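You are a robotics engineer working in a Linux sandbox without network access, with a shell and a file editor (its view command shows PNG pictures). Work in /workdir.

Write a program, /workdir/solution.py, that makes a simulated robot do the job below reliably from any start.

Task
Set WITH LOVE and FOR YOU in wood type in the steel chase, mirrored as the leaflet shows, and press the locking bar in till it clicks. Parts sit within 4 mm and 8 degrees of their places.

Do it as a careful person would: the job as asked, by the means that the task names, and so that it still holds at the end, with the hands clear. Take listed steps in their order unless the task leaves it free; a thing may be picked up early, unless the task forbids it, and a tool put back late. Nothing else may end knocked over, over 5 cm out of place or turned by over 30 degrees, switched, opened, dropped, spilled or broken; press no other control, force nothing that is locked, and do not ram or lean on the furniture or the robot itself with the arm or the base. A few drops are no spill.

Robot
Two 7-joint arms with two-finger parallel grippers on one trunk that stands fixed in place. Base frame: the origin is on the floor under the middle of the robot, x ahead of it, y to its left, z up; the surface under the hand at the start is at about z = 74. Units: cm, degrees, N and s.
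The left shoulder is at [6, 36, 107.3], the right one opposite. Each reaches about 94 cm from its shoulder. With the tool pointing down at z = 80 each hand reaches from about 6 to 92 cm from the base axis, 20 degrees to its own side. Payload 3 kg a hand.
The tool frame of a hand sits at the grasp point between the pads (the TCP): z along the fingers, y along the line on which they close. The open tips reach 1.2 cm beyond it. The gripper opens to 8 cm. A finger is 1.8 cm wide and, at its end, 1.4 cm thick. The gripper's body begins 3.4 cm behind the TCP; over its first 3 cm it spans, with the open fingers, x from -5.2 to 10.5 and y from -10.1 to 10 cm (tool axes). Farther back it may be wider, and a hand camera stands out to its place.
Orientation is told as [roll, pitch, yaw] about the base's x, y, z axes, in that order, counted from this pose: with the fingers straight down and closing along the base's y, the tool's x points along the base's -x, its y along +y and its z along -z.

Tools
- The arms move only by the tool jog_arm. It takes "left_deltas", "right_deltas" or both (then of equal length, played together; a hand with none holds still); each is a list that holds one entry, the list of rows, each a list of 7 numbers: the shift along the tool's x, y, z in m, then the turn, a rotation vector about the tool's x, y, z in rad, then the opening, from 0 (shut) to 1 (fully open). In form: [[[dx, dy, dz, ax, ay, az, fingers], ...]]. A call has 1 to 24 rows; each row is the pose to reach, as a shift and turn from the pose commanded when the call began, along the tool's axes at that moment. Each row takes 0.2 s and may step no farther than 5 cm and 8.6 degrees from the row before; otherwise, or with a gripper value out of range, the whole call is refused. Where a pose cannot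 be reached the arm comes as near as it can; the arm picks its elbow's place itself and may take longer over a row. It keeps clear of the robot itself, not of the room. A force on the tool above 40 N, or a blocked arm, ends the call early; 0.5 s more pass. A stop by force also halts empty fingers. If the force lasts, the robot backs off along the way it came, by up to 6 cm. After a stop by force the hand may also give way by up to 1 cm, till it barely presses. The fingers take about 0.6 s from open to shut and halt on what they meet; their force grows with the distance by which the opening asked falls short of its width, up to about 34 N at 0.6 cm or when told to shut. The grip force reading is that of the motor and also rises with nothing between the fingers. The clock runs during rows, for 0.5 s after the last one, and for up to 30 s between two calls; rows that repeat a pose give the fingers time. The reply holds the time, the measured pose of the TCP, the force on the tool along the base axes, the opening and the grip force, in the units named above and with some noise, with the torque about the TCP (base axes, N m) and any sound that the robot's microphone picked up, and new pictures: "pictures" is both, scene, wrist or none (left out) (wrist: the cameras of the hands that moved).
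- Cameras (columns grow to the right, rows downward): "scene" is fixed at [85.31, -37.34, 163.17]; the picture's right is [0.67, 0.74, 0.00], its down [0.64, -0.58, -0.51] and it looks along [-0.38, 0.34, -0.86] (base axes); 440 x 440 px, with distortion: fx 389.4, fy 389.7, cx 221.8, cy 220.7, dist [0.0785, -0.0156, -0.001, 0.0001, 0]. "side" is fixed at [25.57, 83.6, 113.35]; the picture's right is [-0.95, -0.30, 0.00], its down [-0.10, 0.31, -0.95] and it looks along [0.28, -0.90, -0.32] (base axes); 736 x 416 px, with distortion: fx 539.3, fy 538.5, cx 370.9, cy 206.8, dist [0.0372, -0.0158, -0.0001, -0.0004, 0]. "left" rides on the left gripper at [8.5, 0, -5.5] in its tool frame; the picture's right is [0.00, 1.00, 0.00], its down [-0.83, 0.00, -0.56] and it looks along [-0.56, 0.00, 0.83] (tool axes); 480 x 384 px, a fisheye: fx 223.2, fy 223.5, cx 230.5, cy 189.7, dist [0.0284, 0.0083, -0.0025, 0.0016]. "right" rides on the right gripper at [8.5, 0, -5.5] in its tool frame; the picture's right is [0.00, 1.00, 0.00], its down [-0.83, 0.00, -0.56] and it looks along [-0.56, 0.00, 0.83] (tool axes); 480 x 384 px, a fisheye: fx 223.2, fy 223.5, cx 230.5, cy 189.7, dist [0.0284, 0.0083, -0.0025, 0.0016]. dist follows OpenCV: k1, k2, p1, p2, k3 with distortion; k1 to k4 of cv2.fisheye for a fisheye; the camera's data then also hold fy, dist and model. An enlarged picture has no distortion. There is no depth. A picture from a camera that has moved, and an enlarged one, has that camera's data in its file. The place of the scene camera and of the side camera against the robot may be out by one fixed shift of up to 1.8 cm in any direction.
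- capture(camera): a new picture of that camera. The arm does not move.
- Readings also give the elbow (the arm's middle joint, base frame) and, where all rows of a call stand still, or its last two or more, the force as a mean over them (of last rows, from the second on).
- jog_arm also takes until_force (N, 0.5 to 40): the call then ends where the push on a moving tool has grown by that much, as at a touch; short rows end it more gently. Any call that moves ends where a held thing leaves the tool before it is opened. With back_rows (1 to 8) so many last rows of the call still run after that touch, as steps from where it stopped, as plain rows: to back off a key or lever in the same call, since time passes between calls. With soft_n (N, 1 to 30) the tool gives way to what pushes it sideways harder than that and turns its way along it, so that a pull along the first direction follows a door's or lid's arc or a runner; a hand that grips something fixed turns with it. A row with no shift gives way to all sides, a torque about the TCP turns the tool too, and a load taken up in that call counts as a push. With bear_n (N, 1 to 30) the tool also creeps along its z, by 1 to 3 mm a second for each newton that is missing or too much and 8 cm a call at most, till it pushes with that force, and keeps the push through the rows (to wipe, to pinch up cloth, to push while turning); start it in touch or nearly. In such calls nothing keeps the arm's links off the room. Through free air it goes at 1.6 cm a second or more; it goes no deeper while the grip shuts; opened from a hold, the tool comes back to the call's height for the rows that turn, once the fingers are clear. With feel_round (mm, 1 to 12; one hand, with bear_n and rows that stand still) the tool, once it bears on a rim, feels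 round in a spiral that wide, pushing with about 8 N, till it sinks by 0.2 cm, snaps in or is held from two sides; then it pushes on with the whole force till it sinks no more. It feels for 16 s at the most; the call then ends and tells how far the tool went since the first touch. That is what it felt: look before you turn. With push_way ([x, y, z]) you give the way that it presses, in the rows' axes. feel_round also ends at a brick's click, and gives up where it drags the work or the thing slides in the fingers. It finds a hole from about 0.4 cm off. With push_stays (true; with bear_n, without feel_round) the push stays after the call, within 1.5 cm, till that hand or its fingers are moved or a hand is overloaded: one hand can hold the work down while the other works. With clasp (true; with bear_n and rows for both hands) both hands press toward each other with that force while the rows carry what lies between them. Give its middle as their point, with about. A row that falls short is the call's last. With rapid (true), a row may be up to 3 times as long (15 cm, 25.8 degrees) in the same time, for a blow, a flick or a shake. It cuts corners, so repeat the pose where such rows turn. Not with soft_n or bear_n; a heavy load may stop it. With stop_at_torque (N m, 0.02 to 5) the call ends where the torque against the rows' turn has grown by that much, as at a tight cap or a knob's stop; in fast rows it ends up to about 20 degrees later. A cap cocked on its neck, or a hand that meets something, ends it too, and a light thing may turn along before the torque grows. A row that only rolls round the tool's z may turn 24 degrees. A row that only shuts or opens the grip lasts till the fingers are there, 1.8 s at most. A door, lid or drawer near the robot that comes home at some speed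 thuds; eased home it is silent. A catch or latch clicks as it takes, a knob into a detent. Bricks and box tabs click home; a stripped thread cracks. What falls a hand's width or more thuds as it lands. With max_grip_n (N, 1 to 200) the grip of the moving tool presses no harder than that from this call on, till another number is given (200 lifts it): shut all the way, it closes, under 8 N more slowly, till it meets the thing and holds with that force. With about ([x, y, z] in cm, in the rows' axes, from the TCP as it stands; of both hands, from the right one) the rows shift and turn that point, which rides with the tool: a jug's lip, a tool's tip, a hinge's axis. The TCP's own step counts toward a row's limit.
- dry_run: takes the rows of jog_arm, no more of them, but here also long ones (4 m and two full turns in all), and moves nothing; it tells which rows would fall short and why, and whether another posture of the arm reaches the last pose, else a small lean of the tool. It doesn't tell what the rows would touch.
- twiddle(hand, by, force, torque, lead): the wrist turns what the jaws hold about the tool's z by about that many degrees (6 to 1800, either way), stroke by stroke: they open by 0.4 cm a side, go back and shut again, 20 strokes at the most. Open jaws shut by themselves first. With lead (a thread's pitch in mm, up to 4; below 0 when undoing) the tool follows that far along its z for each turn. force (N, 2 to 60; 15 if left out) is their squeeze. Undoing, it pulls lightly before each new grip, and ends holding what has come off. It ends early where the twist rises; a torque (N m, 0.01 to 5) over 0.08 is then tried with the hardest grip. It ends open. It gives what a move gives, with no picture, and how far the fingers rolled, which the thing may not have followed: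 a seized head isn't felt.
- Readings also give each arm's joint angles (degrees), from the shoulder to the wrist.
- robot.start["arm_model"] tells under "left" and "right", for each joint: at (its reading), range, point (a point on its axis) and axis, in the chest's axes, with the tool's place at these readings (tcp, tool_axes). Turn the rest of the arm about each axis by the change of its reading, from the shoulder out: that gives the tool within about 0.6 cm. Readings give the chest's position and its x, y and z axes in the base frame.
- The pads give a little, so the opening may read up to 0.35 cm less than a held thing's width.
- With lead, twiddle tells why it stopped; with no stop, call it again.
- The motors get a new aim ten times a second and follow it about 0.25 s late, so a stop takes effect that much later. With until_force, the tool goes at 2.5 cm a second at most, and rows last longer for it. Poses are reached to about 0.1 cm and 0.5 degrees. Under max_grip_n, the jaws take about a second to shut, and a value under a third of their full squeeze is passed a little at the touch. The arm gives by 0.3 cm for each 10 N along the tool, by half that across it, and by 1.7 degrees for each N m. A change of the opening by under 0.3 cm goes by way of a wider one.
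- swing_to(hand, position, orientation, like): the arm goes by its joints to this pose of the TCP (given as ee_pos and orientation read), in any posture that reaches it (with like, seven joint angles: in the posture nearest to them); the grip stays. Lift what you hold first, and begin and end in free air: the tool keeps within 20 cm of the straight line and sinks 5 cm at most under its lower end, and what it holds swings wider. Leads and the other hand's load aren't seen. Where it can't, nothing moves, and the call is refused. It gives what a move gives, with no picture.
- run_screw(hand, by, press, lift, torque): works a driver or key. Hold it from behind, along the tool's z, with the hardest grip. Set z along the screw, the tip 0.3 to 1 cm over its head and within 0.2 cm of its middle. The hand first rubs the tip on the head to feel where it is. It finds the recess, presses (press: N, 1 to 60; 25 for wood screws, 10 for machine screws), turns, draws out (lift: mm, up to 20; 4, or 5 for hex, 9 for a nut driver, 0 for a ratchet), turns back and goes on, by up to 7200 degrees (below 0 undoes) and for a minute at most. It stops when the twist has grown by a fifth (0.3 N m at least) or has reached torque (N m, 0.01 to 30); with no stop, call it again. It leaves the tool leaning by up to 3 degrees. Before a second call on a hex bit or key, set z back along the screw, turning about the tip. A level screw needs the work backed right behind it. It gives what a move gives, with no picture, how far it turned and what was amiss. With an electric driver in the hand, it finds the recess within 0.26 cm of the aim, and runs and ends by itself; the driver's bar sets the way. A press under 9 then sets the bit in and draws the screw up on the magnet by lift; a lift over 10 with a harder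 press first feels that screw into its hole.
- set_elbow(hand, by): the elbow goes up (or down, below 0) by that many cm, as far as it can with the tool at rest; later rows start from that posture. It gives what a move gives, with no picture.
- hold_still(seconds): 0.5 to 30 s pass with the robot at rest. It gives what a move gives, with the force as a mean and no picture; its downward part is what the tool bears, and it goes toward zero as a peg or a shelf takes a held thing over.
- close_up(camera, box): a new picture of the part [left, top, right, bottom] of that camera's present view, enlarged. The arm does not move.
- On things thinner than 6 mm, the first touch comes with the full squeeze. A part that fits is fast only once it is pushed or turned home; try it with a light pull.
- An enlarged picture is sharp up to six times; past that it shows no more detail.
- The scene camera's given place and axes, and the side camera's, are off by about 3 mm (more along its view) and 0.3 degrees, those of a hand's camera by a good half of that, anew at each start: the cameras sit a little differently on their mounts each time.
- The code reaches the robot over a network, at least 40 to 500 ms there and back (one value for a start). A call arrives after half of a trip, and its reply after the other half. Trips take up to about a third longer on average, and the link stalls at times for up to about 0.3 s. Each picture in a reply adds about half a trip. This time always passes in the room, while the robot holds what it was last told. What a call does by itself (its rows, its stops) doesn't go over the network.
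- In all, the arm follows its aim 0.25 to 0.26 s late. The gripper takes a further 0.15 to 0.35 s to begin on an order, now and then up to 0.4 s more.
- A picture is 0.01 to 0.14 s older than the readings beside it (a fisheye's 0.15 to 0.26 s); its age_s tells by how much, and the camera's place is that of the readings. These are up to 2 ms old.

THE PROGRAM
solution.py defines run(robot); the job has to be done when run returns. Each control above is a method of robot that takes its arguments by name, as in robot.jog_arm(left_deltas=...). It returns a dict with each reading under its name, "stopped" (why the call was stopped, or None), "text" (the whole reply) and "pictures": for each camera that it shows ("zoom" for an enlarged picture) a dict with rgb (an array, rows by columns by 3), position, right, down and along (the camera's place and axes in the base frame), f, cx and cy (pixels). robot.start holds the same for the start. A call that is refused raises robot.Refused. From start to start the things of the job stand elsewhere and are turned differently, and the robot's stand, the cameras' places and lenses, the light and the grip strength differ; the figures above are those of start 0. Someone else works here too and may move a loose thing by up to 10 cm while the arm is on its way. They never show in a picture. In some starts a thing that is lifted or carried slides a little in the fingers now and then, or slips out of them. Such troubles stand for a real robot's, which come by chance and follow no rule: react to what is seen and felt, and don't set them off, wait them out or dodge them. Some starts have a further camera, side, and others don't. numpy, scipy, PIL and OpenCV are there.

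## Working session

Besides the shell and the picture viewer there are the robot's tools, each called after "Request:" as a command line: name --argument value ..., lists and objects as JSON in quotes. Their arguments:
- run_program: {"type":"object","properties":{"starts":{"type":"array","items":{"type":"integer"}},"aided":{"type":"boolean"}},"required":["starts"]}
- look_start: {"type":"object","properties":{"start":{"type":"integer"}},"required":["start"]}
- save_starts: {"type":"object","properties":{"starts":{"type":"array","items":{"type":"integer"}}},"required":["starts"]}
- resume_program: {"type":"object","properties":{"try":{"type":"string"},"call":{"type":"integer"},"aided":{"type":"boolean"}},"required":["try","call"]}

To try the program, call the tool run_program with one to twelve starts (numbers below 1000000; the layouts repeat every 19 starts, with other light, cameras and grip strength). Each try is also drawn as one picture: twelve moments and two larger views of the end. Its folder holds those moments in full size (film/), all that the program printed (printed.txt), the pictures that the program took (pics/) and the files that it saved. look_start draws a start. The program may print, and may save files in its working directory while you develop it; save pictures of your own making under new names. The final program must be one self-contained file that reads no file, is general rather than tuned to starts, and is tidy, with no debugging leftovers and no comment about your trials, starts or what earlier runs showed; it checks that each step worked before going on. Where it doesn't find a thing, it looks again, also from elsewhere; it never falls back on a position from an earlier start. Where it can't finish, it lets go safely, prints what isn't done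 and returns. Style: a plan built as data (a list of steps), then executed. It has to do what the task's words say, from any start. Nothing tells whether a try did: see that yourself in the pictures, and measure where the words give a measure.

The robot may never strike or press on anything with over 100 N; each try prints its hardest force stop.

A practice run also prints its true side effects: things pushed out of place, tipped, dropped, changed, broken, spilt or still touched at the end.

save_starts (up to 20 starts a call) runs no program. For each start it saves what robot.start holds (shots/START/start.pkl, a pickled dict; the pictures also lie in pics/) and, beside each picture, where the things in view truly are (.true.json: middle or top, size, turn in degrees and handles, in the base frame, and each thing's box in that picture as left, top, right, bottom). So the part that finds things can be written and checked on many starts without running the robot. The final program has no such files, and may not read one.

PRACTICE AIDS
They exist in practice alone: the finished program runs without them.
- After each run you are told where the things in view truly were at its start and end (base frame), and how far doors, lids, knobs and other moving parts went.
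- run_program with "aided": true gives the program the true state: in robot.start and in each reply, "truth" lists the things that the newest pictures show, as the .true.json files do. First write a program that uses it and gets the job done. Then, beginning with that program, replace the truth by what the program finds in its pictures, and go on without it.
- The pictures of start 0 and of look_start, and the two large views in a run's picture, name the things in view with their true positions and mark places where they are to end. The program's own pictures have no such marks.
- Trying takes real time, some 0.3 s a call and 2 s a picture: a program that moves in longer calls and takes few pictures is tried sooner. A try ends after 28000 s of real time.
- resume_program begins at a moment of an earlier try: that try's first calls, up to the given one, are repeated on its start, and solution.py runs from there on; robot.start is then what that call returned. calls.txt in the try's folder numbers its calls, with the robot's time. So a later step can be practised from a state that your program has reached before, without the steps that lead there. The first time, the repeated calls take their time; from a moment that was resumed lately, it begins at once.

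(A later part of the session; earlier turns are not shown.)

```bash
cd /workdir && cat src/a_base.py src/b_const.py src/c_view.py src/cc_fit.py
```

```text
import contextlib
import functools
import itertools
import re
from dataclasses import dataclass, field, replace

import cv2
import numpy as np
from scipy.optimize import linprog, minimize
from scipy.spatial.transform import Rotation

UP = np.array([0.0, 0.0, 1.0])
DOWNWARD = np.diag([-1.0, 1.0, -1.0])  # the tool's axes at orientation [0, 0, 0]


class Trouble(Exception):
    """A step did not work out; the text says how."""


def turn(axis, degrees):
    return Rotation.from_euler(axis, degrees, degrees=True).as_matrix()


def from_rotvec(vector):
    return Rotation.from_rotvec(vector).as_matrix()


def to_rotvec(matrix):
    return Rotation.from_matrix(matrix).as_rotvec()


def angle_between(a, b):
    """The turn in degrees that takes one set of axes to the other."""
    return np.degrees(np.arccos(np.clip((np.sum(a * b) - 1) / 2, -1, 1)))


def least_turn(a, b):
    """The smallest rotation that takes one direction to another."""
    return Rotation.align_vectors([b], [a])[0].as_matrix()


def wrap(degrees):
    return (degrees + 180) % 360 - 180


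def heading(vector):
    return np.degrees(np.arctan2(vector[1], vector[0]))


def unit(vector):
    return vector / np.linalg.norm(vector, axis=-1, keepdims=True)


def tool_axes(yaw, lean=0.0):
    """Fingers down at this yaw; a lean above zero raises the hand's camera."""
    return turn('z', yaw) @ DOWNWARD @ turn('y', lean)


@dataclass
class Pose:
    p: np.ndarray
    R: np.ndarray = field(default_factory=lambda: np.eye(3))

    def __matmul__(self, other):
        return Pose(self.p + self.R @ other.p, self.R @ other.R)

    def inverse(self):
        return Pose(-self.R.T @ self.p, self.R.T)

    def out(self, points):
        """Points of this frame, told in the outer frame."""
        return np.asarray(points, float) @ self.R.T + self.p

    def into(self, points):
        """Points of the outer frame, told in this frame."""
        return (np.asarray(points, float) - self.p) @ self.R

    def shifted(self, by):
        return Pose(self.p + by, self.R)

    def raised(self, by):
        return self.shifted(UP * by)

    def backed(self, by):
        """A tool pose drawn back along its fingers."""
        return self.shifted(-self.R[:, 2] * by)


def box_corners(half):
    return np.array(list(itertools.product((-1, 1), repeat=3))) * half


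# ---------------------------------------------------------------- the hand and the parts, in cm

TIP = 1.22           # the fingertips reach this far beyond the TCP
FINGER_WIDTH = 1.8
FINGER_THICKNESS = 1.4
FULL_OPENING = 8.0
WRIST = 21.0         # behind the TCP
REACH = (26, 82)     # from the shoulder to the wrist
GIVE = np.array([0.015, 0.015, 0.03])  # of the arm, for each newton along the tool's axes

# The chase's frame: origin in the middle, level with the top of its walls; x across the lines.
CHASE_INSIDE = np.array([4.42, 9.29])  # half sides
CHASE_WALL = 1.23
CHASE_DEPTH = 0.9
NOTCH_X, NOTCH_HALF, NOTCH_DEPTH = -0.94, 0.84, 0.72
MAT_BELOW, TABLE_BELOW = 1.2, 2.1      # under the top of the chase's walls
LEAFLET_HALF = np.array([16.0, 22.5, 8.0])  # up the sheet, across it, and into its stand

SPACING_BAR, LOCKING_BAR = 'spacing bar', 'locking bar'
BARS = {SPACING_BAR: ('brown', (19.9, 1.6, 1.2)), LOCKING_BAR: ('green', (18.4, 1.8, 1.2))}
KNOB_WIDTH, KNOB_HEIGHT = 1.6, 2.0

TABLE_HEIGHT = 74.0  # roughly
FAR_LINE, NEAR_LINE, LOCKING_X = 1.34, -3.08, 3.4
FAR_PLAY = (-0.2, 1.7)  # the far line is set with room for the fingers, and pushed home at the end
BELOW_RIM = 0.75     # a part that is less high over the bed has entered its slot
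CHASE_ERROR = 0.04   # the most by which its edges may typically miss the model's
MOST_SETBACKS = 6    # at one step
HOVER = 6.0          # the hand looks at a thing from this far over its hold

# Where the left hand stands to look, from the chase: offset, yaw and lean. The right is mirrored.
CHASE_STATIONS = [((-13, 12, 22), 0, 0), ((-3, 0, 13), 10, 10), ((0, 2, 14), 90, 0), ((-1, 0, 16), 90, 30), ((0, 0, 12), 170, 0)]
SURVEY_STATIONS = [((-16, 20, 22), 0), ((-5, 32, 22), 90), ((4, 22, 22), 170)]
PROOF_STATIONS = [(3, 0, 0), (-1, -5, 90)]  # x, y from the blocks that are looked at, and yaw
# Where the TCP may stand, in the tool's axes, from a block that is studied.
STUDY_OFFSETS = np.array([(3, 0, -7), (0, 0, -8), (3, 0, -12), (-2, 0, -12), (0, 0, -18)], float)


# ---------------------------------------------------------------- pictures

CUT_SCALE = 30  # pixels to the cm in a cutout

# Each material as margins that are all above zero where a pixel has its colour. red and yellow
# are log(R/G) and log(G/B), dark is minus the log brightness, all counted from the mat's colour.
MATERIALS = {
    'wood': lambda red, yellow, dark: (8 * (red + yellow - 0.2 - 0.2 * np.clip(dark, -0.45, 0)),
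                                       10 * (yellow - 1.15 * red + 0.03), 15 * (red + 0.01),
                                       3 * (1.7 - dark)),
    'brown': lambda red, yellow, dark: (10 * (red - 0.14), 10 * (1.15 * red - 0.03 - yellow),
                                        15 * yellow, 5 * (0.55 - red)),
    'green': lambda red, yellow, dark: (10 * (yellow - red - 0.13), 10 * (-red - 0.11)),
    'red': lambda red, yellow, dark: (3 * (red - 0.55), 3 * (red - 2.5 * yellow - 0.3)),
    'ink': lambda red, yellow, dark: (3 * (dark - 0.55), 4 * (0.25 - red - yellow)),
}
# The two colour channels whose difference steps up at the border of a material.
CHANNELS = {'wood': (1, 2), 'brown': (0, 1), 'green': (1, 0)}


@dataclass
class Eye:
    """What has been learnt about a hand's camera."""
    mount: Pose                      # as given, in the tool's frame
    error: Pose = field(default_factory=lambda: Pose(np.zeros(3)))
    tint: np.ndarray = field(default_factory=lambda: np.zeros(3))  # log colour of the mat


def camera_pose(picture):
    axes = np.stack([picture['right'], picture['down'], picture['along']], axis=1)
    return Pose(np.array(picture['position'], float), Rotation.from_matrix(axes).as_matrix())


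def behind_hand(lens, points, opening):
    """Whether the fingers or the palm hide points from the lens, all in the tool's frame."""
    ray, hidden = points - lens, False
    for x in (1.1, -1.1):
        share = (lens[0] - x) / np.maximum(-ray[..., 0], 1e-6)
        out = np.abs(lens[1] + ray[..., 1] * share) - opening / 2
        up = TIP - (lens[2] + ray[..., 2] * share)
        finger = (up > -0.3) & (out > -0.15) & (out < FINGER_THICKNESS + 0.4 + 0.4 * up)
        hidden = hidden | (share < 1) & (finger | (up > 3.9) & (x > 0))
    return hidden


class View:
    """A picture of a hand's camera, with its geometry and its colour maps."""

    def __init__(self, picture, eye, opening, given=None):
        self.rgb = np.asarray(picture['rgb'])
        self.eye, self.opening = eye, opening
        self.given = given or camera_pose(picture)
        self.tool = self.given @ eye.mount.inverse()
        self.focal = np.array([picture['f'], picture.get('fy', picture['f'])])
        self.centre = np.array([picture['cx'], picture['cy']])
        self.fisheye = picture['dist'] if picture.get('model') == 'fisheye' else None
        self.size = np.array(self.rgb.shape[1::-1])
        self.maps = {}

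    @property
    def pose(self):
        return self.given @ self.eye.error

    def sharpness(self, point):
        """Pixels to the cm at a point."""
        return self.focal[0] / np.linalg.norm(point - self.pose.p, axis=-1)

    def project(self, points):
        local = self.pose.into(points)
        across, depth = local[..., :2], local[..., 2:]
        if self.fisheye is None:
            return self.centre + self.focal * across / np.maximum(depth, 1e-3)
        radius = np.linalg.norm(across, axis=-1, keepdims=True) + 1e-9
        angle = np.arctan2(radius, depth)
        bent = angle * np.polyval([*self.fisheye[::-1], 1], angle ** 2)
        return self.centre + self.focal * across * bent / radius

    def shows(self, points):
        """Whether points lie in the picture, clear of the hand."""
        pixels = self.project(points)
        inside = np.all((pixels > 1) & (pixels < self.size - 2), axis=-1)
        if self.fisheye is not None:
            inside &= np.linalg.norm(pixels - self.centre, axis=-1) < 1.1 * self.focal[0]
        return inside & ~behind_hand(self.eye.mount.p, self.tool.into(points), self.opening)

    def paint(self, image, outlines, value):
        loops = [np.round(self.project(loop).clip(-2000, 2000) * 16).astype(np.int32)
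                 for loop in outlines]
        cv2.fillPoly(image, loops, value, shift=4)

    def paint_solid(self, image, corners, value):
        pixels = np.round(self.project(corners).clip(-2000, 2000) * 16).astype(np.int32)
        cv2.fillConvexPoly(image, cv2.convexHull(pixels), value, shift=4)

    def cover(self, things, rim=1):
        """A mask of the pixels that these things take, with a rim of so many pixels."""
        image = np.zeros(self.size[::-1], np.uint8)
        for thing in things:
            for pose, half in thing.boxes():
                corners = pose.out(box_corners(half))
                if self.pose.into(corners)[:, 2].min() > 0:
                    self.paint_solid(image, corners, 1)
        return cv2.dilate(image, np.ones((2 * rim + 1, 2 * rim + 1)))

    def sample(self, image, points):
        """Values of an image of this view at a two-dimensional array of points."""
        pixels = self.project(points).astype(np.float32)
        return cv2.remap(image, pixels, None, cv2.INTER_LINEAR, borderMode=cv2.BORDER_REPLICATE)

    def map(self, name):
        """How much each pixel looks like this material, from 0 to 1."""
        if name not in self.maps:
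            self.maps[name] = self.judge(name)
        return self.maps[name]

    def judge(self, name):
        if name == 'face':
            return np.maximum(self.map('ink'), self.map('red'))
        smooth = cv2.GaussianBlur(self.rgb.astype(np.float32), (0, 0), 0.7)
        logs = np.log(smooth + 6) - self.eye.tint.astype(np.float32)
        dark = -logs.mean(axis=2)
        if name == 'dark':  # not bounded: minus the brightness, that of the mat being 1
            return -np.exp(-dark)
        margins = MATERIALS[name](logs[..., 0] - logs[..., 1], logs[..., 1] - logs[..., 2], dark)
        rough = np.clip(0.5 + np.min(margins, axis=0), 0, 1)
        if self.fisheye is not None or name not in CHANNELS:
            return rough
        # Blur leaves a border half way up the step in colour.
        square, mask = np.ones((5, 5)), (rough > 0.5).astype(np.uint8)
        step = np.subtract(*(np.exp(logs[..., k]) for k in CHANNELS[name]))
        low, high = cv2.erode(step, square), cv2.dilate(step, square)
        border = (step - low) / np.maximum(high - low, 0.04)
        return np.where(cv2.erode(mask, square), 1, border * cv2.dilate(mask, np.ones((3, 3))))


class Cutout(View):
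    """The part of a view round a point, as a camera aimed there would show it."""

    def __init__(self, view, point, radius):
        camera, side = view.pose, int(2 * radius * CUT_SCALE)
        distance = np.linalg.norm(point - camera.p)
        along = (point - camera.p) / distance
        right = unit(np.cross(camera.R[:, 1], along))
        self.given = Pose(camera.p, np.stack([right, np.cross(along, right), along], axis=1))
        self.eye, self.fisheye, self.maps = Eye(None, tint=view.eye.tint), None, {}
        self.focal = np.full(2, CUT_SCALE * distance)
        self.centre, self.size = np.full(2, (side - 1) / 2), np.full(2, side)
        cells = side // 2
        half = (side / 2) * (1 - 1 / cells) / CUT_SCALE
        sheet = level_grid((0, 0), (half, half), distance, 2 * half / (cells - 1))
        sheet = self.given.out(sheet.swapaxes(0, 1))
        pixels = cv2.resize(view.project(sheet).astype(np.float32), (2 * side, 2 * side))
        self.rgb = cv2.resize(cv2.remap(view.rgb, pixels, None, cv2.INTER_LINEAR), (side, side),
                              interpolation=cv2.INTER_AREA)
        self.usable = cv2.resize(view.shows(sheet).astype(np.float32), (side, side)) > 0.99

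    @property
    def pose(self):
        return self.given

    def shows(self, points):
        pixels = np.round(self.project(points)).astype(int)
        inside = np.all((pixels > 1) & (pixels < self.size - 2), axis=-1)
        pixels = pixels.clip(0, self.size - 1)
        return inside & self.usable[pixels[..., 1], pixels[..., 0]]


def level_grid(centre, half, z, step):
    """Points of a level plane; x runs along the first index and y along the second."""
    xs, ys = (c + np.arange(-h, h + step / 2, step) for c, h in zip(centre, half))
    return np.stack([*np.meshgrid(xs, ys, indexing='ij'), np.full((len(xs), len(ys)), z)], -1)


def patches(mask, grid):
    """The points of a grid, grouped by the connected parts of a mask."""
    count, labels = cv2.connectedComponents(mask.astype(np.uint8))
    return [grid[labels == k] for k in range(1, count)]


def morph(mask, operation, width):
    disc = cv2.getStructuringElement(cv2.MORPH_ELLIPSE, (width, width))
    return cv2.morphologyEx(mask.astype(np.uint8), operation, disc) > 0


def seen_share(views, grid, test):
    """For each point, the share of the views showing it in which it passes a test."""
    shown = np.array([view.shows(grid) for view in views])
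    passed = np.array([test(view) for view in views])
    return (shown * passed).sum(0) / np.maximum(shown.sum(0), 1)


# ---------------------------------------------------------------- fitting models to edges

def edge(start, end, out, facing, spacing, trim=0.08):
    """Rows of point, tangent, the way out of the material, and two ways that face the viewer."""
    start, end = np.array(start, float), np.array(end, float)
    count = max(1, round(np.linalg.norm(end - start) / spacing))
    shares = trim + (1 - 2 * trim) * (np.arange(count) + 0.5) / count
    tangent = unit(end - start)
    return [[start + s * (end - start), tangent, out, *facing] for s in shares]


@functools.cache
def unit_box_edges(counts):
    rows, axes = [], np.eye(3)
    for a, b, c in itertools.permutations(range(3)):
        for seen, hidden in itertools.product((axes[a], -axes[a]), (axes[b], -axes[b])):
            rows += edge(seen + hidden - axes[c], seen + hidden + axes[c], hidden,
                         (seen, -hidden), 2 / counts[c])
    return np.array(rows, float)


def box_edges(half):
    """Edges of a box; each counts where it is a part of the outline."""
    rows = unit_box_edges(tuple(np.round(6 * half ** 0.6).astype(int))).copy()
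    rows[:, 0] *= half
    return rows


def outline_points(view, pose, edges):
    """The points of a model's edges that a view shows as borders, and the ways across them."""
    points = pose.out(edges[:, 0])
    tangent, out, first, second = (edges[:, k] @ pose.R.T for k in range(1, 5))
    sight = unit(view.pose.p - points)
    used = (np.sum(first * sight, 1) > 0.02) & (np.sum(second * sight, 1) > 0)
    used &= view.shows(points)
    across = unit(np.cross(tangent[used], sight[used]))
    return points[used], across * np.where(np.sum(across * out[used], 1) < 0, -1, 1)[:, None]


def probe(view, material, pose, edges, reach):
    """Looks across a model's edges for the material's border.

    Gives the edge points, the directions looked along and how far off the border was found."""
    points, across = outline_points(view, pose, edges)
    if not len(points):
        return points, across, np.zeros(0)
    step = max(0.6 / view.sharpness(pose.p), reach / 20)
    offsets = step * np.arange(-int(reach / step) - 3, int(reach / step) + 4)
    values = view.sample(view.map(material), points[:, None] + offsets[:, None] * across[:, None])
    drop, offsets = values[:, :-4] - values[:, 4:], offsets[2:-2]
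    best = np.argmax(drop / (1 + (offsets / reach) ** 2), axis=1)
    peak = drop[np.arange(len(best)), best]
    near = np.abs(np.arange(len(offsets)) - best[:, None]) <= 3
    weights = near * np.maximum(drop - 0.5 * peak[:, None], 0) + 1e-9
    found = peak > (0.1 if material == 'dark' else 0.25)
    return points[found], across[found], (weights @ offsets / weights.sum(1))[found]


def robust_solve(rows, gaps, prior_rows, prior_gaps, scale):
    """Least squares in which far-off edge points count little. Priors come ready weighted."""
    step = np.zeros(prior_rows.shape[1])
    for widen in (3, 1.5, 1):
        weights = 1 / (1 + ((gaps - rows @ step) / (scale * widen)) ** 2) / (3 * scale) ** 2
        step = np.linalg.solve(rows.T @ (rows * weights[:, None]) + prior_rows.T @ prior_rows,
                               rows.T @ (gaps * weights) + prior_rows.T @ prior_gaps)
    return step


def motion_rows(points, across, centre):
    return np.hstack([across, np.cross(points - centre, across)])


def moved(pose, step):
    return Pose(pose.p + step[:3], from_rotvec(step[3:6]) @ pose.R)


def resting(floor, slack):
    """A prior that lays a box flat on a floor, to within slack."""
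    def prior(pose, half):
        k = np.argmax(np.abs(pose.R[2]))
        tilt = np.cross(pose.R[:, k] * np.sign(pose.R[2, k]), UP)
        rows = np.zeros((3, 9))
        rows[0, 2], rows[0, 6 + k], rows[1, 3], rows[2, 4] = 1, -1, 1, 1
        return rows / slack, np.array([floor + half[k] - pose.p[2], tilt[0], tilt[1]]) / slack
    return prior


def near(anchor, shifts, turns, axes=np.eye(3)):
    """A prior that keeps a box by an anchor: within so many cm along and degrees about axes."""
    weights = np.kron(np.eye(2), axes.T) / np.r_[shifts, np.radians(turns)][:, None]

    def prior(pose, _):
        gaps = np.r_[anchor.p - pose.p, to_rotvec(anchor.R @ pose.R.T)]
        return np.hstack([weights, np.zeros((6, 3))]), weights @ gaps
    return prior


def fit_box(views, material, pose, half, reaches, prior=None, play=0.0, edges=None):
    """Fits a box to the borders of a material; its half sides may change by about play."""
    usual = half
    for reach in reaches:
        outline = box_edges(half) if edges is None else edges
        points, across, gaps = map(np.concatenate, zip(
            *(probe(view, material, pose, outline, reach) for view in views)))
        local = pose.into(points)
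        growth = np.sign(local) * (np.abs(local) > half - 1e-6) * (across @ pose.R)
        spread = np.r_[[0.6] * 3, [0.6 / half.max()] * 3, play + np.full(3, 1e-5)]
        priors, pulls = np.diag(1 / spread), np.r_[np.zeros(6), usual - half] / spread
        if prior:
            rows, wanted = prior(pose, half)
            priors, pulls = np.vstack([priors, rows]), np.r_[pulls, wanted]
        step = robust_solve(np.hstack([motion_rows(points, across, pose.p), growth]), gaps,
                            priors, pulls, reach / 5)
        pose, half = moved(pose, step), np.clip(half + step[6:], 0.55 * usual, 1.6 * usual)
    return pose, half
```

```bash
cd /workdir && cat src/d_chase.py src/f_bench.py src/g_type.py
```

```text
# ---------------------------------------------------------------- the chase

@functools.cache
def chase_edges():
    (ix, iy), rows = CHASE_INSIDE, []
    ox, oy = CHASE_INSIDE + CHASE_WALL
    floor, x, y = -CHASE_DEPTH * UP, np.eye(3)[0], np.eye(3)[1]
    for s in (1, -1):
        rows += edge((s * ox, -oy, 0), (s * ox, oy, 0), s * x, (UP, -s * x), 0.6)
        rows += edge((-ox, s * oy, 0), (ox, s * oy, 0), s * y, (UP, -s * y), 0.3)
        inner = [((s * ix, 1 - iy, 0), (s * ix, iy - 1, 0), -s * x, 0.6),
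                 ((0.7 - ix, s * iy, 0), (NOTCH_X - NOTCH_HALF, s * iy, 0), -s * y, 0.3),
                 ((NOTCH_X + NOTCH_HALF, s * iy, 0), (ix - 0.7, s * iy, 0), -s * y, 0.3)]
        for start, end, out, spacing in inner:
            rows += edge(start, end, out, (UP, -out), spacing)
            rows += edge(start + floor, end + floor, out, (UP, out), spacing)
    return np.array(rows, float)


def spot_chase(view, z):
    """A rough pose of the chase, a dark frame of known size, or None."""
    step = 0.25
    grid = level_grid((55, 0), (34, 40), z - MAT_BELOW / 2, step)
    light = np.log(view.sample(view.rgb, grid).mean(axis=2, dtype=np.float32) + 10)
    window = level_grid((0, 0), (10, 13), 0, step)
    best, pose = 0.4, None
    for yaw in range(-30, 31, 3):
        local = np.abs(window @ turn('z', yaw))[..., :2]
        off_wall = np.max(local - CHASE_INSIDE - CHASE_WALL / 2, axis=-1)
        pattern = np.where(np.abs(off_wall) < CHASE_WALL / 2, -3.0, 1.0 * (np.abs(off_wall) < 2.4))
        scores = cv2.matchTemplate(light, pattern.astype(np.float32), cv2.TM_CCOEFF_NORMED)
        if scores.max() > best:
            corner = np.array(np.unravel_index(scores.argmax(), scores.shape))
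            middle = tuple(corner + np.array(window.shape[:2]) // 2)
            best, pose = scores.max(), Pose(grid[middle] + UP * MAT_BELOW / 2, turn('z', yaw))
    return pose


def open_edges(view, chase, things):
    """The edges of the chase that none of these things hides in a view."""
    edges = chase_edges()
    return edges[view.sample(view.cover(things, 3), chase.out(edges[None, :, 0]))[0] == 0]


def shows_chase(view, chase, things):
    """Whether a view has a fair part of the chase's edges where they should be."""
    edges = open_edges(view, chase, things)
    gaps = probe(view, 'dark', chase, edges, 0.5)[2]
    return np.sum(np.abs(gaps) < 0.15) >= 0.25 * len(outline_points(view, chase, edges)[0])


def align_chase(views, chase, things):
    """Shifts the chase to where the pictures have the most contrast across its edges."""
    shifts, contrast = level_grid((0, 0), (1.6, 1.6), 0, 0.2).reshape(-1, 3), 0
    for view in views:
        points, across = outline_points(view, chase, open_edges(view, chase, things))
        if len(points):
            on_wall, off_wall = (view.sample(view.map('dark'), shifts[:, None] + points + by * across)
                                 for by in (-0.25, 0.25))
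            contrast += np.clip(on_wall - off_wall, -0.5, 0.5).sum(axis=1)
    return chase.shifted(shifts[np.argmax(contrast)]) if np.any(contrast) else chase


def fit_chase(views, chase, things, reaches, calibrate=False):
    """Fits the chase's pose, and if asked the errors of the cameras' mounts, to its edges.

    Gives the pose and the typical distance of the edges from where the model has them."""
    eyes = list({id(view.eye): view.eye for view in views}.values()) if calibrate else []
    for reach in reaches:
        rows, gaps = [], []
        for view in views:
            edges = open_edges(view, chase, things)
            points, across, found = probe(view, 'dark', chase, edges, reach)
            camera = view.pose
            own = -motion_rows(camera.into(points), across @ camera.R, 0)
            rows.append(np.hstack([motion_rows(points, across, chase.p)]
                                  + [own * (eye is view.eye) for eye in eyes]))
            gaps.append(found)
        rows, gaps = np.vstack(rows), np.concatenate(gaps)
        spread = [1, 1, 1e-4, 1e-5, 1e-5, 0.1]
        spread += [0.2, 0.2, 0.3, 0.003, 0.003, 0.003] * len(eyes)
        errors = [np.r_[eye.error.p, to_rotvec(eye.error.R)] for eye in eyes]
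        pull = -np.concatenate([np.zeros(6), *errors])
        step = robust_solve(rows, gaps, np.diag(1 / np.array(spread)), pull / spread, reach / 6)
        chase = moved(chase, step)
        for k, eye in enumerate(eyes, 1):
            eye.error = eye.error @ Pose(step[6 * k:6 * k + 3], from_rotvec(step[6 * k + 3:6 * k + 6]))
    return chase, np.median(np.abs(gaps)) if len(gaps) > 25 else np.inf


def mat_colour(view, chase):
    """The log colour of the mat round the chase."""
    grid = level_grid(chase.p[:2] - (2, 0), CHASE_INSIDE + (7, 10), chase.p[2] - MAT_BELOW, 0.5)
    clear = np.any(np.abs(chase.into(grid))[..., :2] > CHASE_INSIDE + 3, axis=-1) & view.shows(grid)
    logs = np.log(view.sample(cv2.blur(view.rgb.astype(np.float32), (3, 3)), grid)[clear] + 6)
    brightness = logs.mean(axis=1, keepdims=True)
    return np.median(logs - brightness, axis=0) + np.median(brightness)


# ---------------------------------------------------------------- the mat, the leaflet, the bars

@dataclass(eq=False)
class Slab:
    """A box that stays where it is."""
    pose: Pose
    half: np.ndarray

    def boxes(self):
        return [(self.pose, self.half)]


def box_distance(points, pose, half):
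    """How far points are from a box; below zero inside it."""
    over = np.abs(pose.into(points)) - half
    return np.linalg.norm(np.maximum(over, 0), axis=-1) + np.minimum(over.max(axis=-1), 0)


def chase_walls(chase):
    slabs, (ix, iy) = [], CHASE_INSIDE
    for s in (1, -1):
        for middle, half in (((s * (ix + CHASE_WALL / 2), 0), (CHASE_WALL / 2, iy + CHASE_WALL)),
                             ((0, s * (iy + CHASE_WALL / 2)), (ix, CHASE_WALL / 2))):
            slabs.append(Slab(chase @ Pose(np.array([*middle, -1.0])), np.array([*half, 1.0])))
    return slabs + [Slab(chase @ Pose(-UP * (CHASE_DEPTH + 1)), np.array([ix, iy, 1.0]))]


def find_mat_and_table(views, chase):
    """Outward from the chase it gets light where the mat ends, and dark where the table does."""
    local = level_grid((0, 0), (40, 70), -TABLE_BELOW, 0.25)
    grid, off_chase = chase.out(local), np.max(np.abs(local[..., :2]) - CHASE_INSIDE, axis=-1)
    levels = seen_share(views, grid, lambda view: view.sample(
        view.map('dark') * (view.map('wood') - 1), grid))
    dull = np.median(levels[(off_chase > 3) & (off_chase < 5)])
    light = levels > (dull + np.median(levels[levels > 1.2 * dull])) / 2
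    mat, table = np.zeros((2, 2, 3)) + [(0, 0, -TABLE_BELOW), (0, 0, -MAT_BELOW)]
    for k, (end, way) in itertools.product((0, 1), enumerate((-1, 1))):
        band = np.abs(local[..., 1 - k].mean(k)) < (25, 15)[k]
        places = local[..., k].mean(1 - k) * way
        shares = light.compress(band, 1 - k).mean(1 - k)
        rim = places[(places > CHASE_INSIDE[k] + 3) & (shares > 0.35)].min(initial=40)
        mat[end, k] = way * rim
        table[end, k] = way * places[(places > rim + 2) & (shares < 0.1)].min(initial=70)
    table[0, 2], table[1] = -50, (50, table[1, 1], 50)  # the leaflet hides the far edge
    mat, table = ((chase @ Pose((low + high) / 2), (high - low) / 2) for low, high in (mat, table))
    mat = fit_box(views, 'dark', *mat, (1.5, 1.0, 0.5), resting(chase.p[2] - TABLE_BELOW, 1e-3),
                  np.array([1, 1, 0]))
    return Slab(*mat), Slab(*table)


def find_leaflet(views, chase):
    """The leaflet leans back behind the chase: the plane on which its pictures agree."""
    def plane(back, yaw, lean):
        return Pose(chase.p + (back, 0, -TABLE_BELOW), turn('z', yaw) @ turn('y', lean - 90))

    def strokes(view, points, blur):
        """The upright strokes of the print, and where the view shows them."""
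        shade = cv2.GaussianBlur(view.sample(view.map('dark'), points), (0, 0), blur)
        shown = morph(view.shows(points), cv2.MORPH_ERODE, 5)
        slope = np.gradient(shade, axis=1)
        return np.sign(slope) * np.sqrt(np.maximum(np.abs(slope) - 0.02, 0)), shown

    def likeness(guess, sheet, blur):
        layers = [strokes(view, plane(*guess).out(sheet), blur) for view in views]
        pairs = [(a * both, b * both) for (a, one), (b, other) in itertools.combinations(layers, 2)
                 for both in [one & other]]
        return sum(a * b for a, b in pairs), sum(a * a + b * b for a, b in pairs) / 2

    def misfit(guess, blur):
        shared, whole = likeness(guess, middle_part, blur)
        return -shared.sum() / (whole.sum() + 1)

    middle_part = level_grid((16, 0), (14, 18), 0, 0.6)
    guesses = itertools.product(np.arange(8, 30, 1.0), (-8, 0, 8), range(10, 55, 5))
    best = min((minimize(misfit, guess, args=(0.7,), method='Nelder-Mead', options={
        'initial_simplex': guess + np.vstack([np.zeros(3), np.diag([1, 3, 3])]), 'xatol': 0.05})
        for guess in sorted(guesses, key=lambda guess: misfit(guess, 1.5))[:4]),
        key=lambda result: result.fun)
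    if best.fun > -0.5:
        return None
    sheet = level_grid((16, 0), (14, 50), 0, 0.5)
    shared, whole = (part.sum(axis=0) for part in likeness(best.x, sheet, 0.7))
    printed = np.convolve(2 * shared - whole, np.ones(int(4 * LEAFLET_HALF[1]) - 7), 'same')
    middle = sheet[0, printed > 0.98 * printed.max(), 1].mean()
    return Slab(plane(*best.x) @ Pose(np.array([LEAFLET_HALF[0], middle, 0.3 - LEAFLET_HALF[2]])),
                LEAFLET_HALF)


@dataclass(eq=False)
class Bar:
    """Its frame: origin in the middle of its body, x along it, z up."""
    sort: str
    pose: Pose
    rivals, upright, most_misfit = (), True, 0.45

    @property
    def material(self):
        return BARS[self.sort][0]

    @property
    def half(self):
        return np.array(BARS[self.sort][1]) / 2

    def boxes(self):
        knob = [(self.pose @ Pose(UP * (self.half[2] + KNOB_HEIGHT / 2)),
                 np.array([KNOB_WIDTH, KNOB_WIDTH, KNOB_HEIGHT]) / 2)]
        return [(self.pose, self.half)] + knob * (self.sort == LOCKING_BAR)

    def outlines(self):
        """Where its colour may end: round its body or, if the sides gleam, round its top."""
        body = box_edges(self.half)
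        top = body[body[:, 3, 2] == 1]
        top[:, 4] = UP
        return body, top

    def fitted(self, views, reaches, prior=None):
        poses = (fit_box(views, self.material, self.pose, self.half, reaches, prior, edges=edges)[0]
                 for edges in self.outlines())
        return min((replace(self, pose=pose) for pose in poses), key=lambda bar: bar.misfit(views))

    def misfit(self, views):
        """The share of its outline in these views that isn't where its colour ends."""
        met, expected = np.zeros((2, 2))
        for view, (k, edges) in itertools.product(views, enumerate(self.outlines())):
            gaps = probe(view, self.material, self.pose, edges, 0.4)[2]
            met[k] += np.sum(np.abs(gaps) < 0.08 + 0.7 / view.sharpness(self.pose.p))
            expected[k] += len(outline_points(view, self.pose, edges)[0])
        return 1 - np.max(met / np.maximum(expected, 30))


def spot_bar(sort, views, grid):
    """The bar of this sort, roughly, if it lies among the points of a grid."""
    material, (length, width, _) = BARS[sort]
    share = seen_share(views, grid, lambda view: view.sample(view.map(material), grid))
    step = grid[1, 0, 0] - grid[0, 0, 0]
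    for part in sorted(patches(morph(share > 0.55, cv2.MORPH_CLOSE, int(3 / step)), grid),
                       key=len, reverse=True):
        middle, sides, angle = cv2.minAreaRect(part[:, :2].astype(np.float32))
        if 0.75 * length < max(sides) < 1.2 * length and min(sides) < 2.5 * width:
            yaw = angle if sides[0] > sides[1] else angle + 90
            return Bar(sort, Pose(np.array([*middle, np.median(part[:, 2])]), turn('z', yaw)))
    return None


# ---------------------------------------------------------------- the wood type

# A block's frame: origin in the middle of its body, y toward the letter's top, z out of its face.
BLOCK_DEPTH, BODY_HEIGHT, SPACE_HEIGHT, RELIEF = 2.5, 2.12, 2.0, 0.18
SPACE, HEART = 'space', 'heart'
HALF_TURN_ALIKE = ('H', 'I', 'O', 'S', SPACE)


def both_sides(*right_half):
    return [*right_half, *((-x, y) for x, y in reversed(right_half) if x)]


# Each sort's width and the outlines of its face as it prints, in tenths of a mm.
SORTS = {
    SPACE: (139, []),
    HEART: (209, [both_sides((0, 58), (14, 76), (39, 86), (71, 80), (89, 55), (88, 20), (71, -8),
                             (28, -48), (0, -82))]),
    'A': (239, [both_sides((66, 103), (101, -103), (32, -103), (22, -69)),
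                both_sides((0, 70), (24, -40))]),
    'E': (189, [[(-75, 103), (71, 103), (71, 67), (-4, 67), (-4, 21), (68, 21), (68, -13),
                 (-4, -13), (-4, -67), (75, -67), (75, -103), (-75, -103)]]),
    'F': (189, [[(-75, 103), (75, 103), (75, 67), (0, 67), (0, 27), (71, 27), (71, -8), (0, -8),
                 (0, -103), (-75, -103)]]),
    'H': (219, [both_sides((20, 27), (20, 103), (91, 103), (91, -103), (20, -103), (20, -8))]),
    'I': (129, [both_sides((36, 103), (36, -103))]),
    'L': (189, [[(-76, 103), (-4, 103), (-4, -70), (76, -70), (76, -103), (-76, -103)]]),
    'O': (219, [both_sides((31, 103), (78, 88), (92, 58), (92, -58), (78, -88), (31, -103)),
                both_sides((0, 75), (20, 58), (20, -58), (0, -75))]),
    'R': (209, [[(-87, 103), (53, 103), (86, 79), (85, 30), (64, 7), (81, -17), (81, -103),
                 (17, -103), (17, -7), (-16, -7), (-16, -103), (-87, -103)],
                [(-16, 72), (22, 66), (22, 27), (-16, 22)]]),
    'S': (199, [[(-49, 101), (42, 101), (79, 73), (76, 43), (22, 46), (0, 75), (-24, 46), (73, -8),
                 (86, -55), (53, -102), (-44, -102), (-81, -75), (-83, -30), (-23, -33), (-2, -80),
                 (27, -41), (-74, 23), (-87, 67)]]),
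    'T': (199, [both_sides((82, 103), (82, 67), (36, 67), (36, -103))]),
    'U': (219, [both_sides((0, -74), (20, -57), (20, 103), (92, 103), (92, -55), (77, -90),
                           (31, -102))]),
    'V': (219, [both_sides((0, -45), (28, 103), (92, 103), (50, -103))]),
    'W': (319, [both_sides((30, 103), (54, -33), (77, 103), (141, 103), (104, -103), (21, -103),
                           (0, 3))]),
    'Y': (209, [both_sides((0, 28), (22, 103), (87, 103), (34, -29), (32, -103))]),
}
QUARTER_TURNS = Rotation.create_group('O').as_matrix().round()


@functools.cache
def body_half(sort):
    return np.array([SORTS[sort][0] / 100, BLOCK_DEPTH,
                     SPACE_HEIGHT if sort == SPACE else BODY_HEIGHT]) / 2


@functools.cache
def face_outlines(sort):
    """The mirrored outlines at the foot of the relief, each with the wood to its right."""
    loops = []
    for k, outline in enumerate(SORTS[sort][1]):
        loop = np.array([(-x / 100, y / 100, body_half(sort)[2]) for x, y in outline])
        anticlockwise = np.cross(loop, np.roll(loop, -1, axis=0))[:, 2].sum() > 0
        loops.append(loop if anticlockwise == (k == 0) else loop[::-1])
    return loops


@functools.cache
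def block_edges(sort):
    """Where the wood ends: at the body's outline and against the relief."""
    rows = list(box_edges(body_half(sort)))
    for loop in face_outlines(sort):
        for start, end in zip(loop, np.roll(loop, -1, axis=0)):
            inward = np.cross(UP, unit(end - start))
            rows += edge(start, end, inward, (UP, -inward), 0.35, 0.15)
            rows += edge(start + UP * RELIEF, end + UP * RELIEF, inward, (UP, inward), 0.35, 0.15)
    return np.array(rows, float)


@dataclass(eq=False)
class Block:
    sort: str
    pose: Pose
    rivals: tuple = ()  # other guesses at it that the pictures don't rule out
    is_studied: bool = False
    is_staged: bool = False
    material, most_misfit = 'wood', 0.2

    @property
    def half(self):
        return body_half(self.sort)

    @property
    def upright(self):
        return self.pose.R[2, 2] > 0.8

    def boxes(self):
        relief = UP * RELIEF / 2 * (self.sort != SPACE)
        return [(self.pose @ Pose(relief), self.half + relief)]

    def labels(self, view):
        """A picture of it: 1 where wood shows, 2 where the relief does."""
        image = np.zeros(view.size[::-1], np.uint8)
        behind = self.pose.into(view.pose.p)[2] < self.half[2]
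        if not behind:
            view.paint_solid(image, self.pose.out(box_corners(self.half)), 1)
        for rise in np.linspace(0, RELIEF, 3):
            view.paint(image, [self.pose.out(loop + UP * rise)
                               for loop in face_outlines(self.sort)], 2)
        if behind:
            view.paint_solid(image, self.pose.out(box_corners(self.half)), 1)
        return image

    def gain(self, views):
        """The area, in square cm, in which these cutouts bear it out, less where they don't."""
        total = 0.0
        for view in views:
            labels = self.labels(view) * view.usable
            total += (2 * view.map('wood')[labels == 1] - 1).sum()
            total += (view.map('red' if self.sort == HEART else 'ink')[labels == 2] - 0.5).sum()
        face_down = self.sort != SPACE and self.pose.R[2, 2] < -0.8  # it looks like a space
        return total / CUT_SCALE ** 2 - 0.5 * face_down

    def misfit(self, views):
        """The share of wrong pixels in it and in a band round it."""
        wrong = area = 0
        for view in views:
            labels = self.labels(view)
            counted = (cv2.dilate(labels, np.ones((9, 9))) > 0) & view.usable
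            wrong += np.sum(((view.map('wood') > 0.5) != (labels == 1)) & counted)
            area += np.sum((labels > 0) & view.usable)
        return wrong / area if area > 2 * CUT_SCALE ** 2 else 1.0

    def is_misread(self, views):
        """Whether these cutouts clearly show another sort, or this one another way up."""
        return any(not same_way_up(guess, self) and guess.gain(views) > self.gain(views) + 0.3
                   for guess in read_box(views, self.pose, self.half))

    def fitted(self, views, reaches, prior=None):
        pose, _ = fit_box(views, 'wood', self.pose, self.half, reaches, prior,
                          edges=block_edges(self.sort))
        return replace(self, pose=pose)


def same_way_up(a, b):
    """Whether two guesses at one block come to the same, given the sort's symmetry."""
    cosines = np.sum(a.pose.R * b.pose.R, axis=0)
    if a.sort == SPACE:
        cosines = np.abs(cosines)
    elif a.sort in HALF_TURN_ALIKE:
        cosines[:2] = np.abs(cosines[:2])
    return a.sort == b.sort and cosines.min() > 0.8


def cutouts(views, point, others):
    """The sharpest part round a point from each standpoint, with the other things masked."""
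    best, around = {}, point + box_corners(np.ones(3))
    for view in views:
        shown, standpoint = view.shows(around).sum(), tuple(view.given.p.round())
        sharpness = min(view.sharpness(point), CUT_SCALE)
        if shown >= 5 and sharpness > 16 and shown * sharpness > best.get(standpoint, (0,))[0]:
            best[standpoint] = shown * sharpness, view
    parts = [Cutout(view, point, 3.3) for _, view in list(best.values())[-5:]]
    for part in parts:
        part.usable &= part.cover(others) == 0
    return parts


def box_gain(views, pose, half):
    """The area of wood that a box covers in these cutouts, less that of the ground."""
    gain = 0.0
    for view in views:
        wood = view.map('wood')
        ground = 1 - np.maximum(wood, view.map('face'))
        gain += (wood - ground)[(view.cover([Slab(pose, half)], 0) > 0) & view.usable].sum()
    return gain


def guess_box(views, seed, tilted):
    """The box of about a block's size that best fits the wood round a seed on the floor."""
    shapes = [(yaw, np.full(3, 1.1)) for yaw in range(0, 90, 30)]
    shapes += [(yaw, np.array([1.5, 1.1, 1.1])) for yaw in range(15, 180, 45)]
    tilts = [(22, way) for way in range(0, 360, 90)] if tilted else [(0, 0)]
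    boxes = []
    for (yaw, half), (tilt, way) in itertools.product(shapes, tilts):
        pose = Pose(seed + UP * (1.4 if tilt else 1.1),
                    turn('z', yaw + way) @ turn('x', tilt) @ turn('z', -way))
        box = fit_box(views, 'wood', pose, half, (0.9, 0.7),
                      None if tilt else resting(seed[2], 0.07), 0.3)
        boxes.append(fit_box(views, 'wood', *box, (0.5, 0.3, 0.2), None, 0.2))
    return max(boxes, key=lambda box: box_gain(views, *box))


def read_box(views, pose, half):
    """Guesses at which sort a box is and which way up, with the best for each side as its face."""
    guesses = [Block(sort, Pose(pose.p, pose.R @ axes)) for sort in SORTS for axes in QUARTER_TURNS
               if np.abs(np.abs(axes) @ body_half(sort) - half).max() < 0.25
               and (sort != SPACE or (pose.R @ axes)[2, 2] > -0.5)]
    best = []
    for guess in sorted(guesses, key=lambda guess: -guess.gain(views)):
        new_side = all(guess.pose.R[:, 2] @ other.pose.R[:, 2] < 0.8 for other in best)
        if new_side or len(best) < 6 and not any(same_way_up(guess, other) for other in best):
            best.append(guess)
    return [guess.fitted(views, (0.25, 0.15, 0.1)) for guess in best]


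def identify(views, seed):
    """The block that stands at a seed on the floor, or None if none fits these cutouts."""
    if len(views) < 2:
        return None
    ranked = []
    for tilted in (False, True):
        ranked += [(guess.gain(views), guess)
                   for guess in read_box(views, *guess_box(views, seed, tilted))]
        ranked.sort(key=lambda pair: -pair[0])
        if ranked and ranked[0][1].misfit(views) < 0.09:
            break
    if not ranked or ranked[0][1].misfit(views) > 0.2:
        return None
    top, best = ranked[0]
    return replace(best, rivals=tuple(guess for gain, guess in ranked
                                      if gain > top - 0.25 and not same_way_up(guess, best)))


def block_votes(views, grid, shown, known):
    """How much each point of a grid looks like the inside of a block that isn't known yet."""
    solid, fresh = [], []
    for view in views:
        taken, wood = view.cover(known), view.map('wood')
        filled = cv2.morphologyEx(np.maximum(wood, taken), cv2.MORPH_CLOSE, np.ones((3, 3)))
        solid.append(view.sample(np.maximum(filled, view.map('face')), grid))
        fresh.append(view.sample(wood * (1 - taken), grid))
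    count = shown.sum(0)
    votes = np.where(shown, solid, 1).min(0) * (shown * fresh).sum(0) / np.maximum(count, 1)
    return cv2.GaussianBlur(votes * (count >= 2), (0, 0), 2)
```

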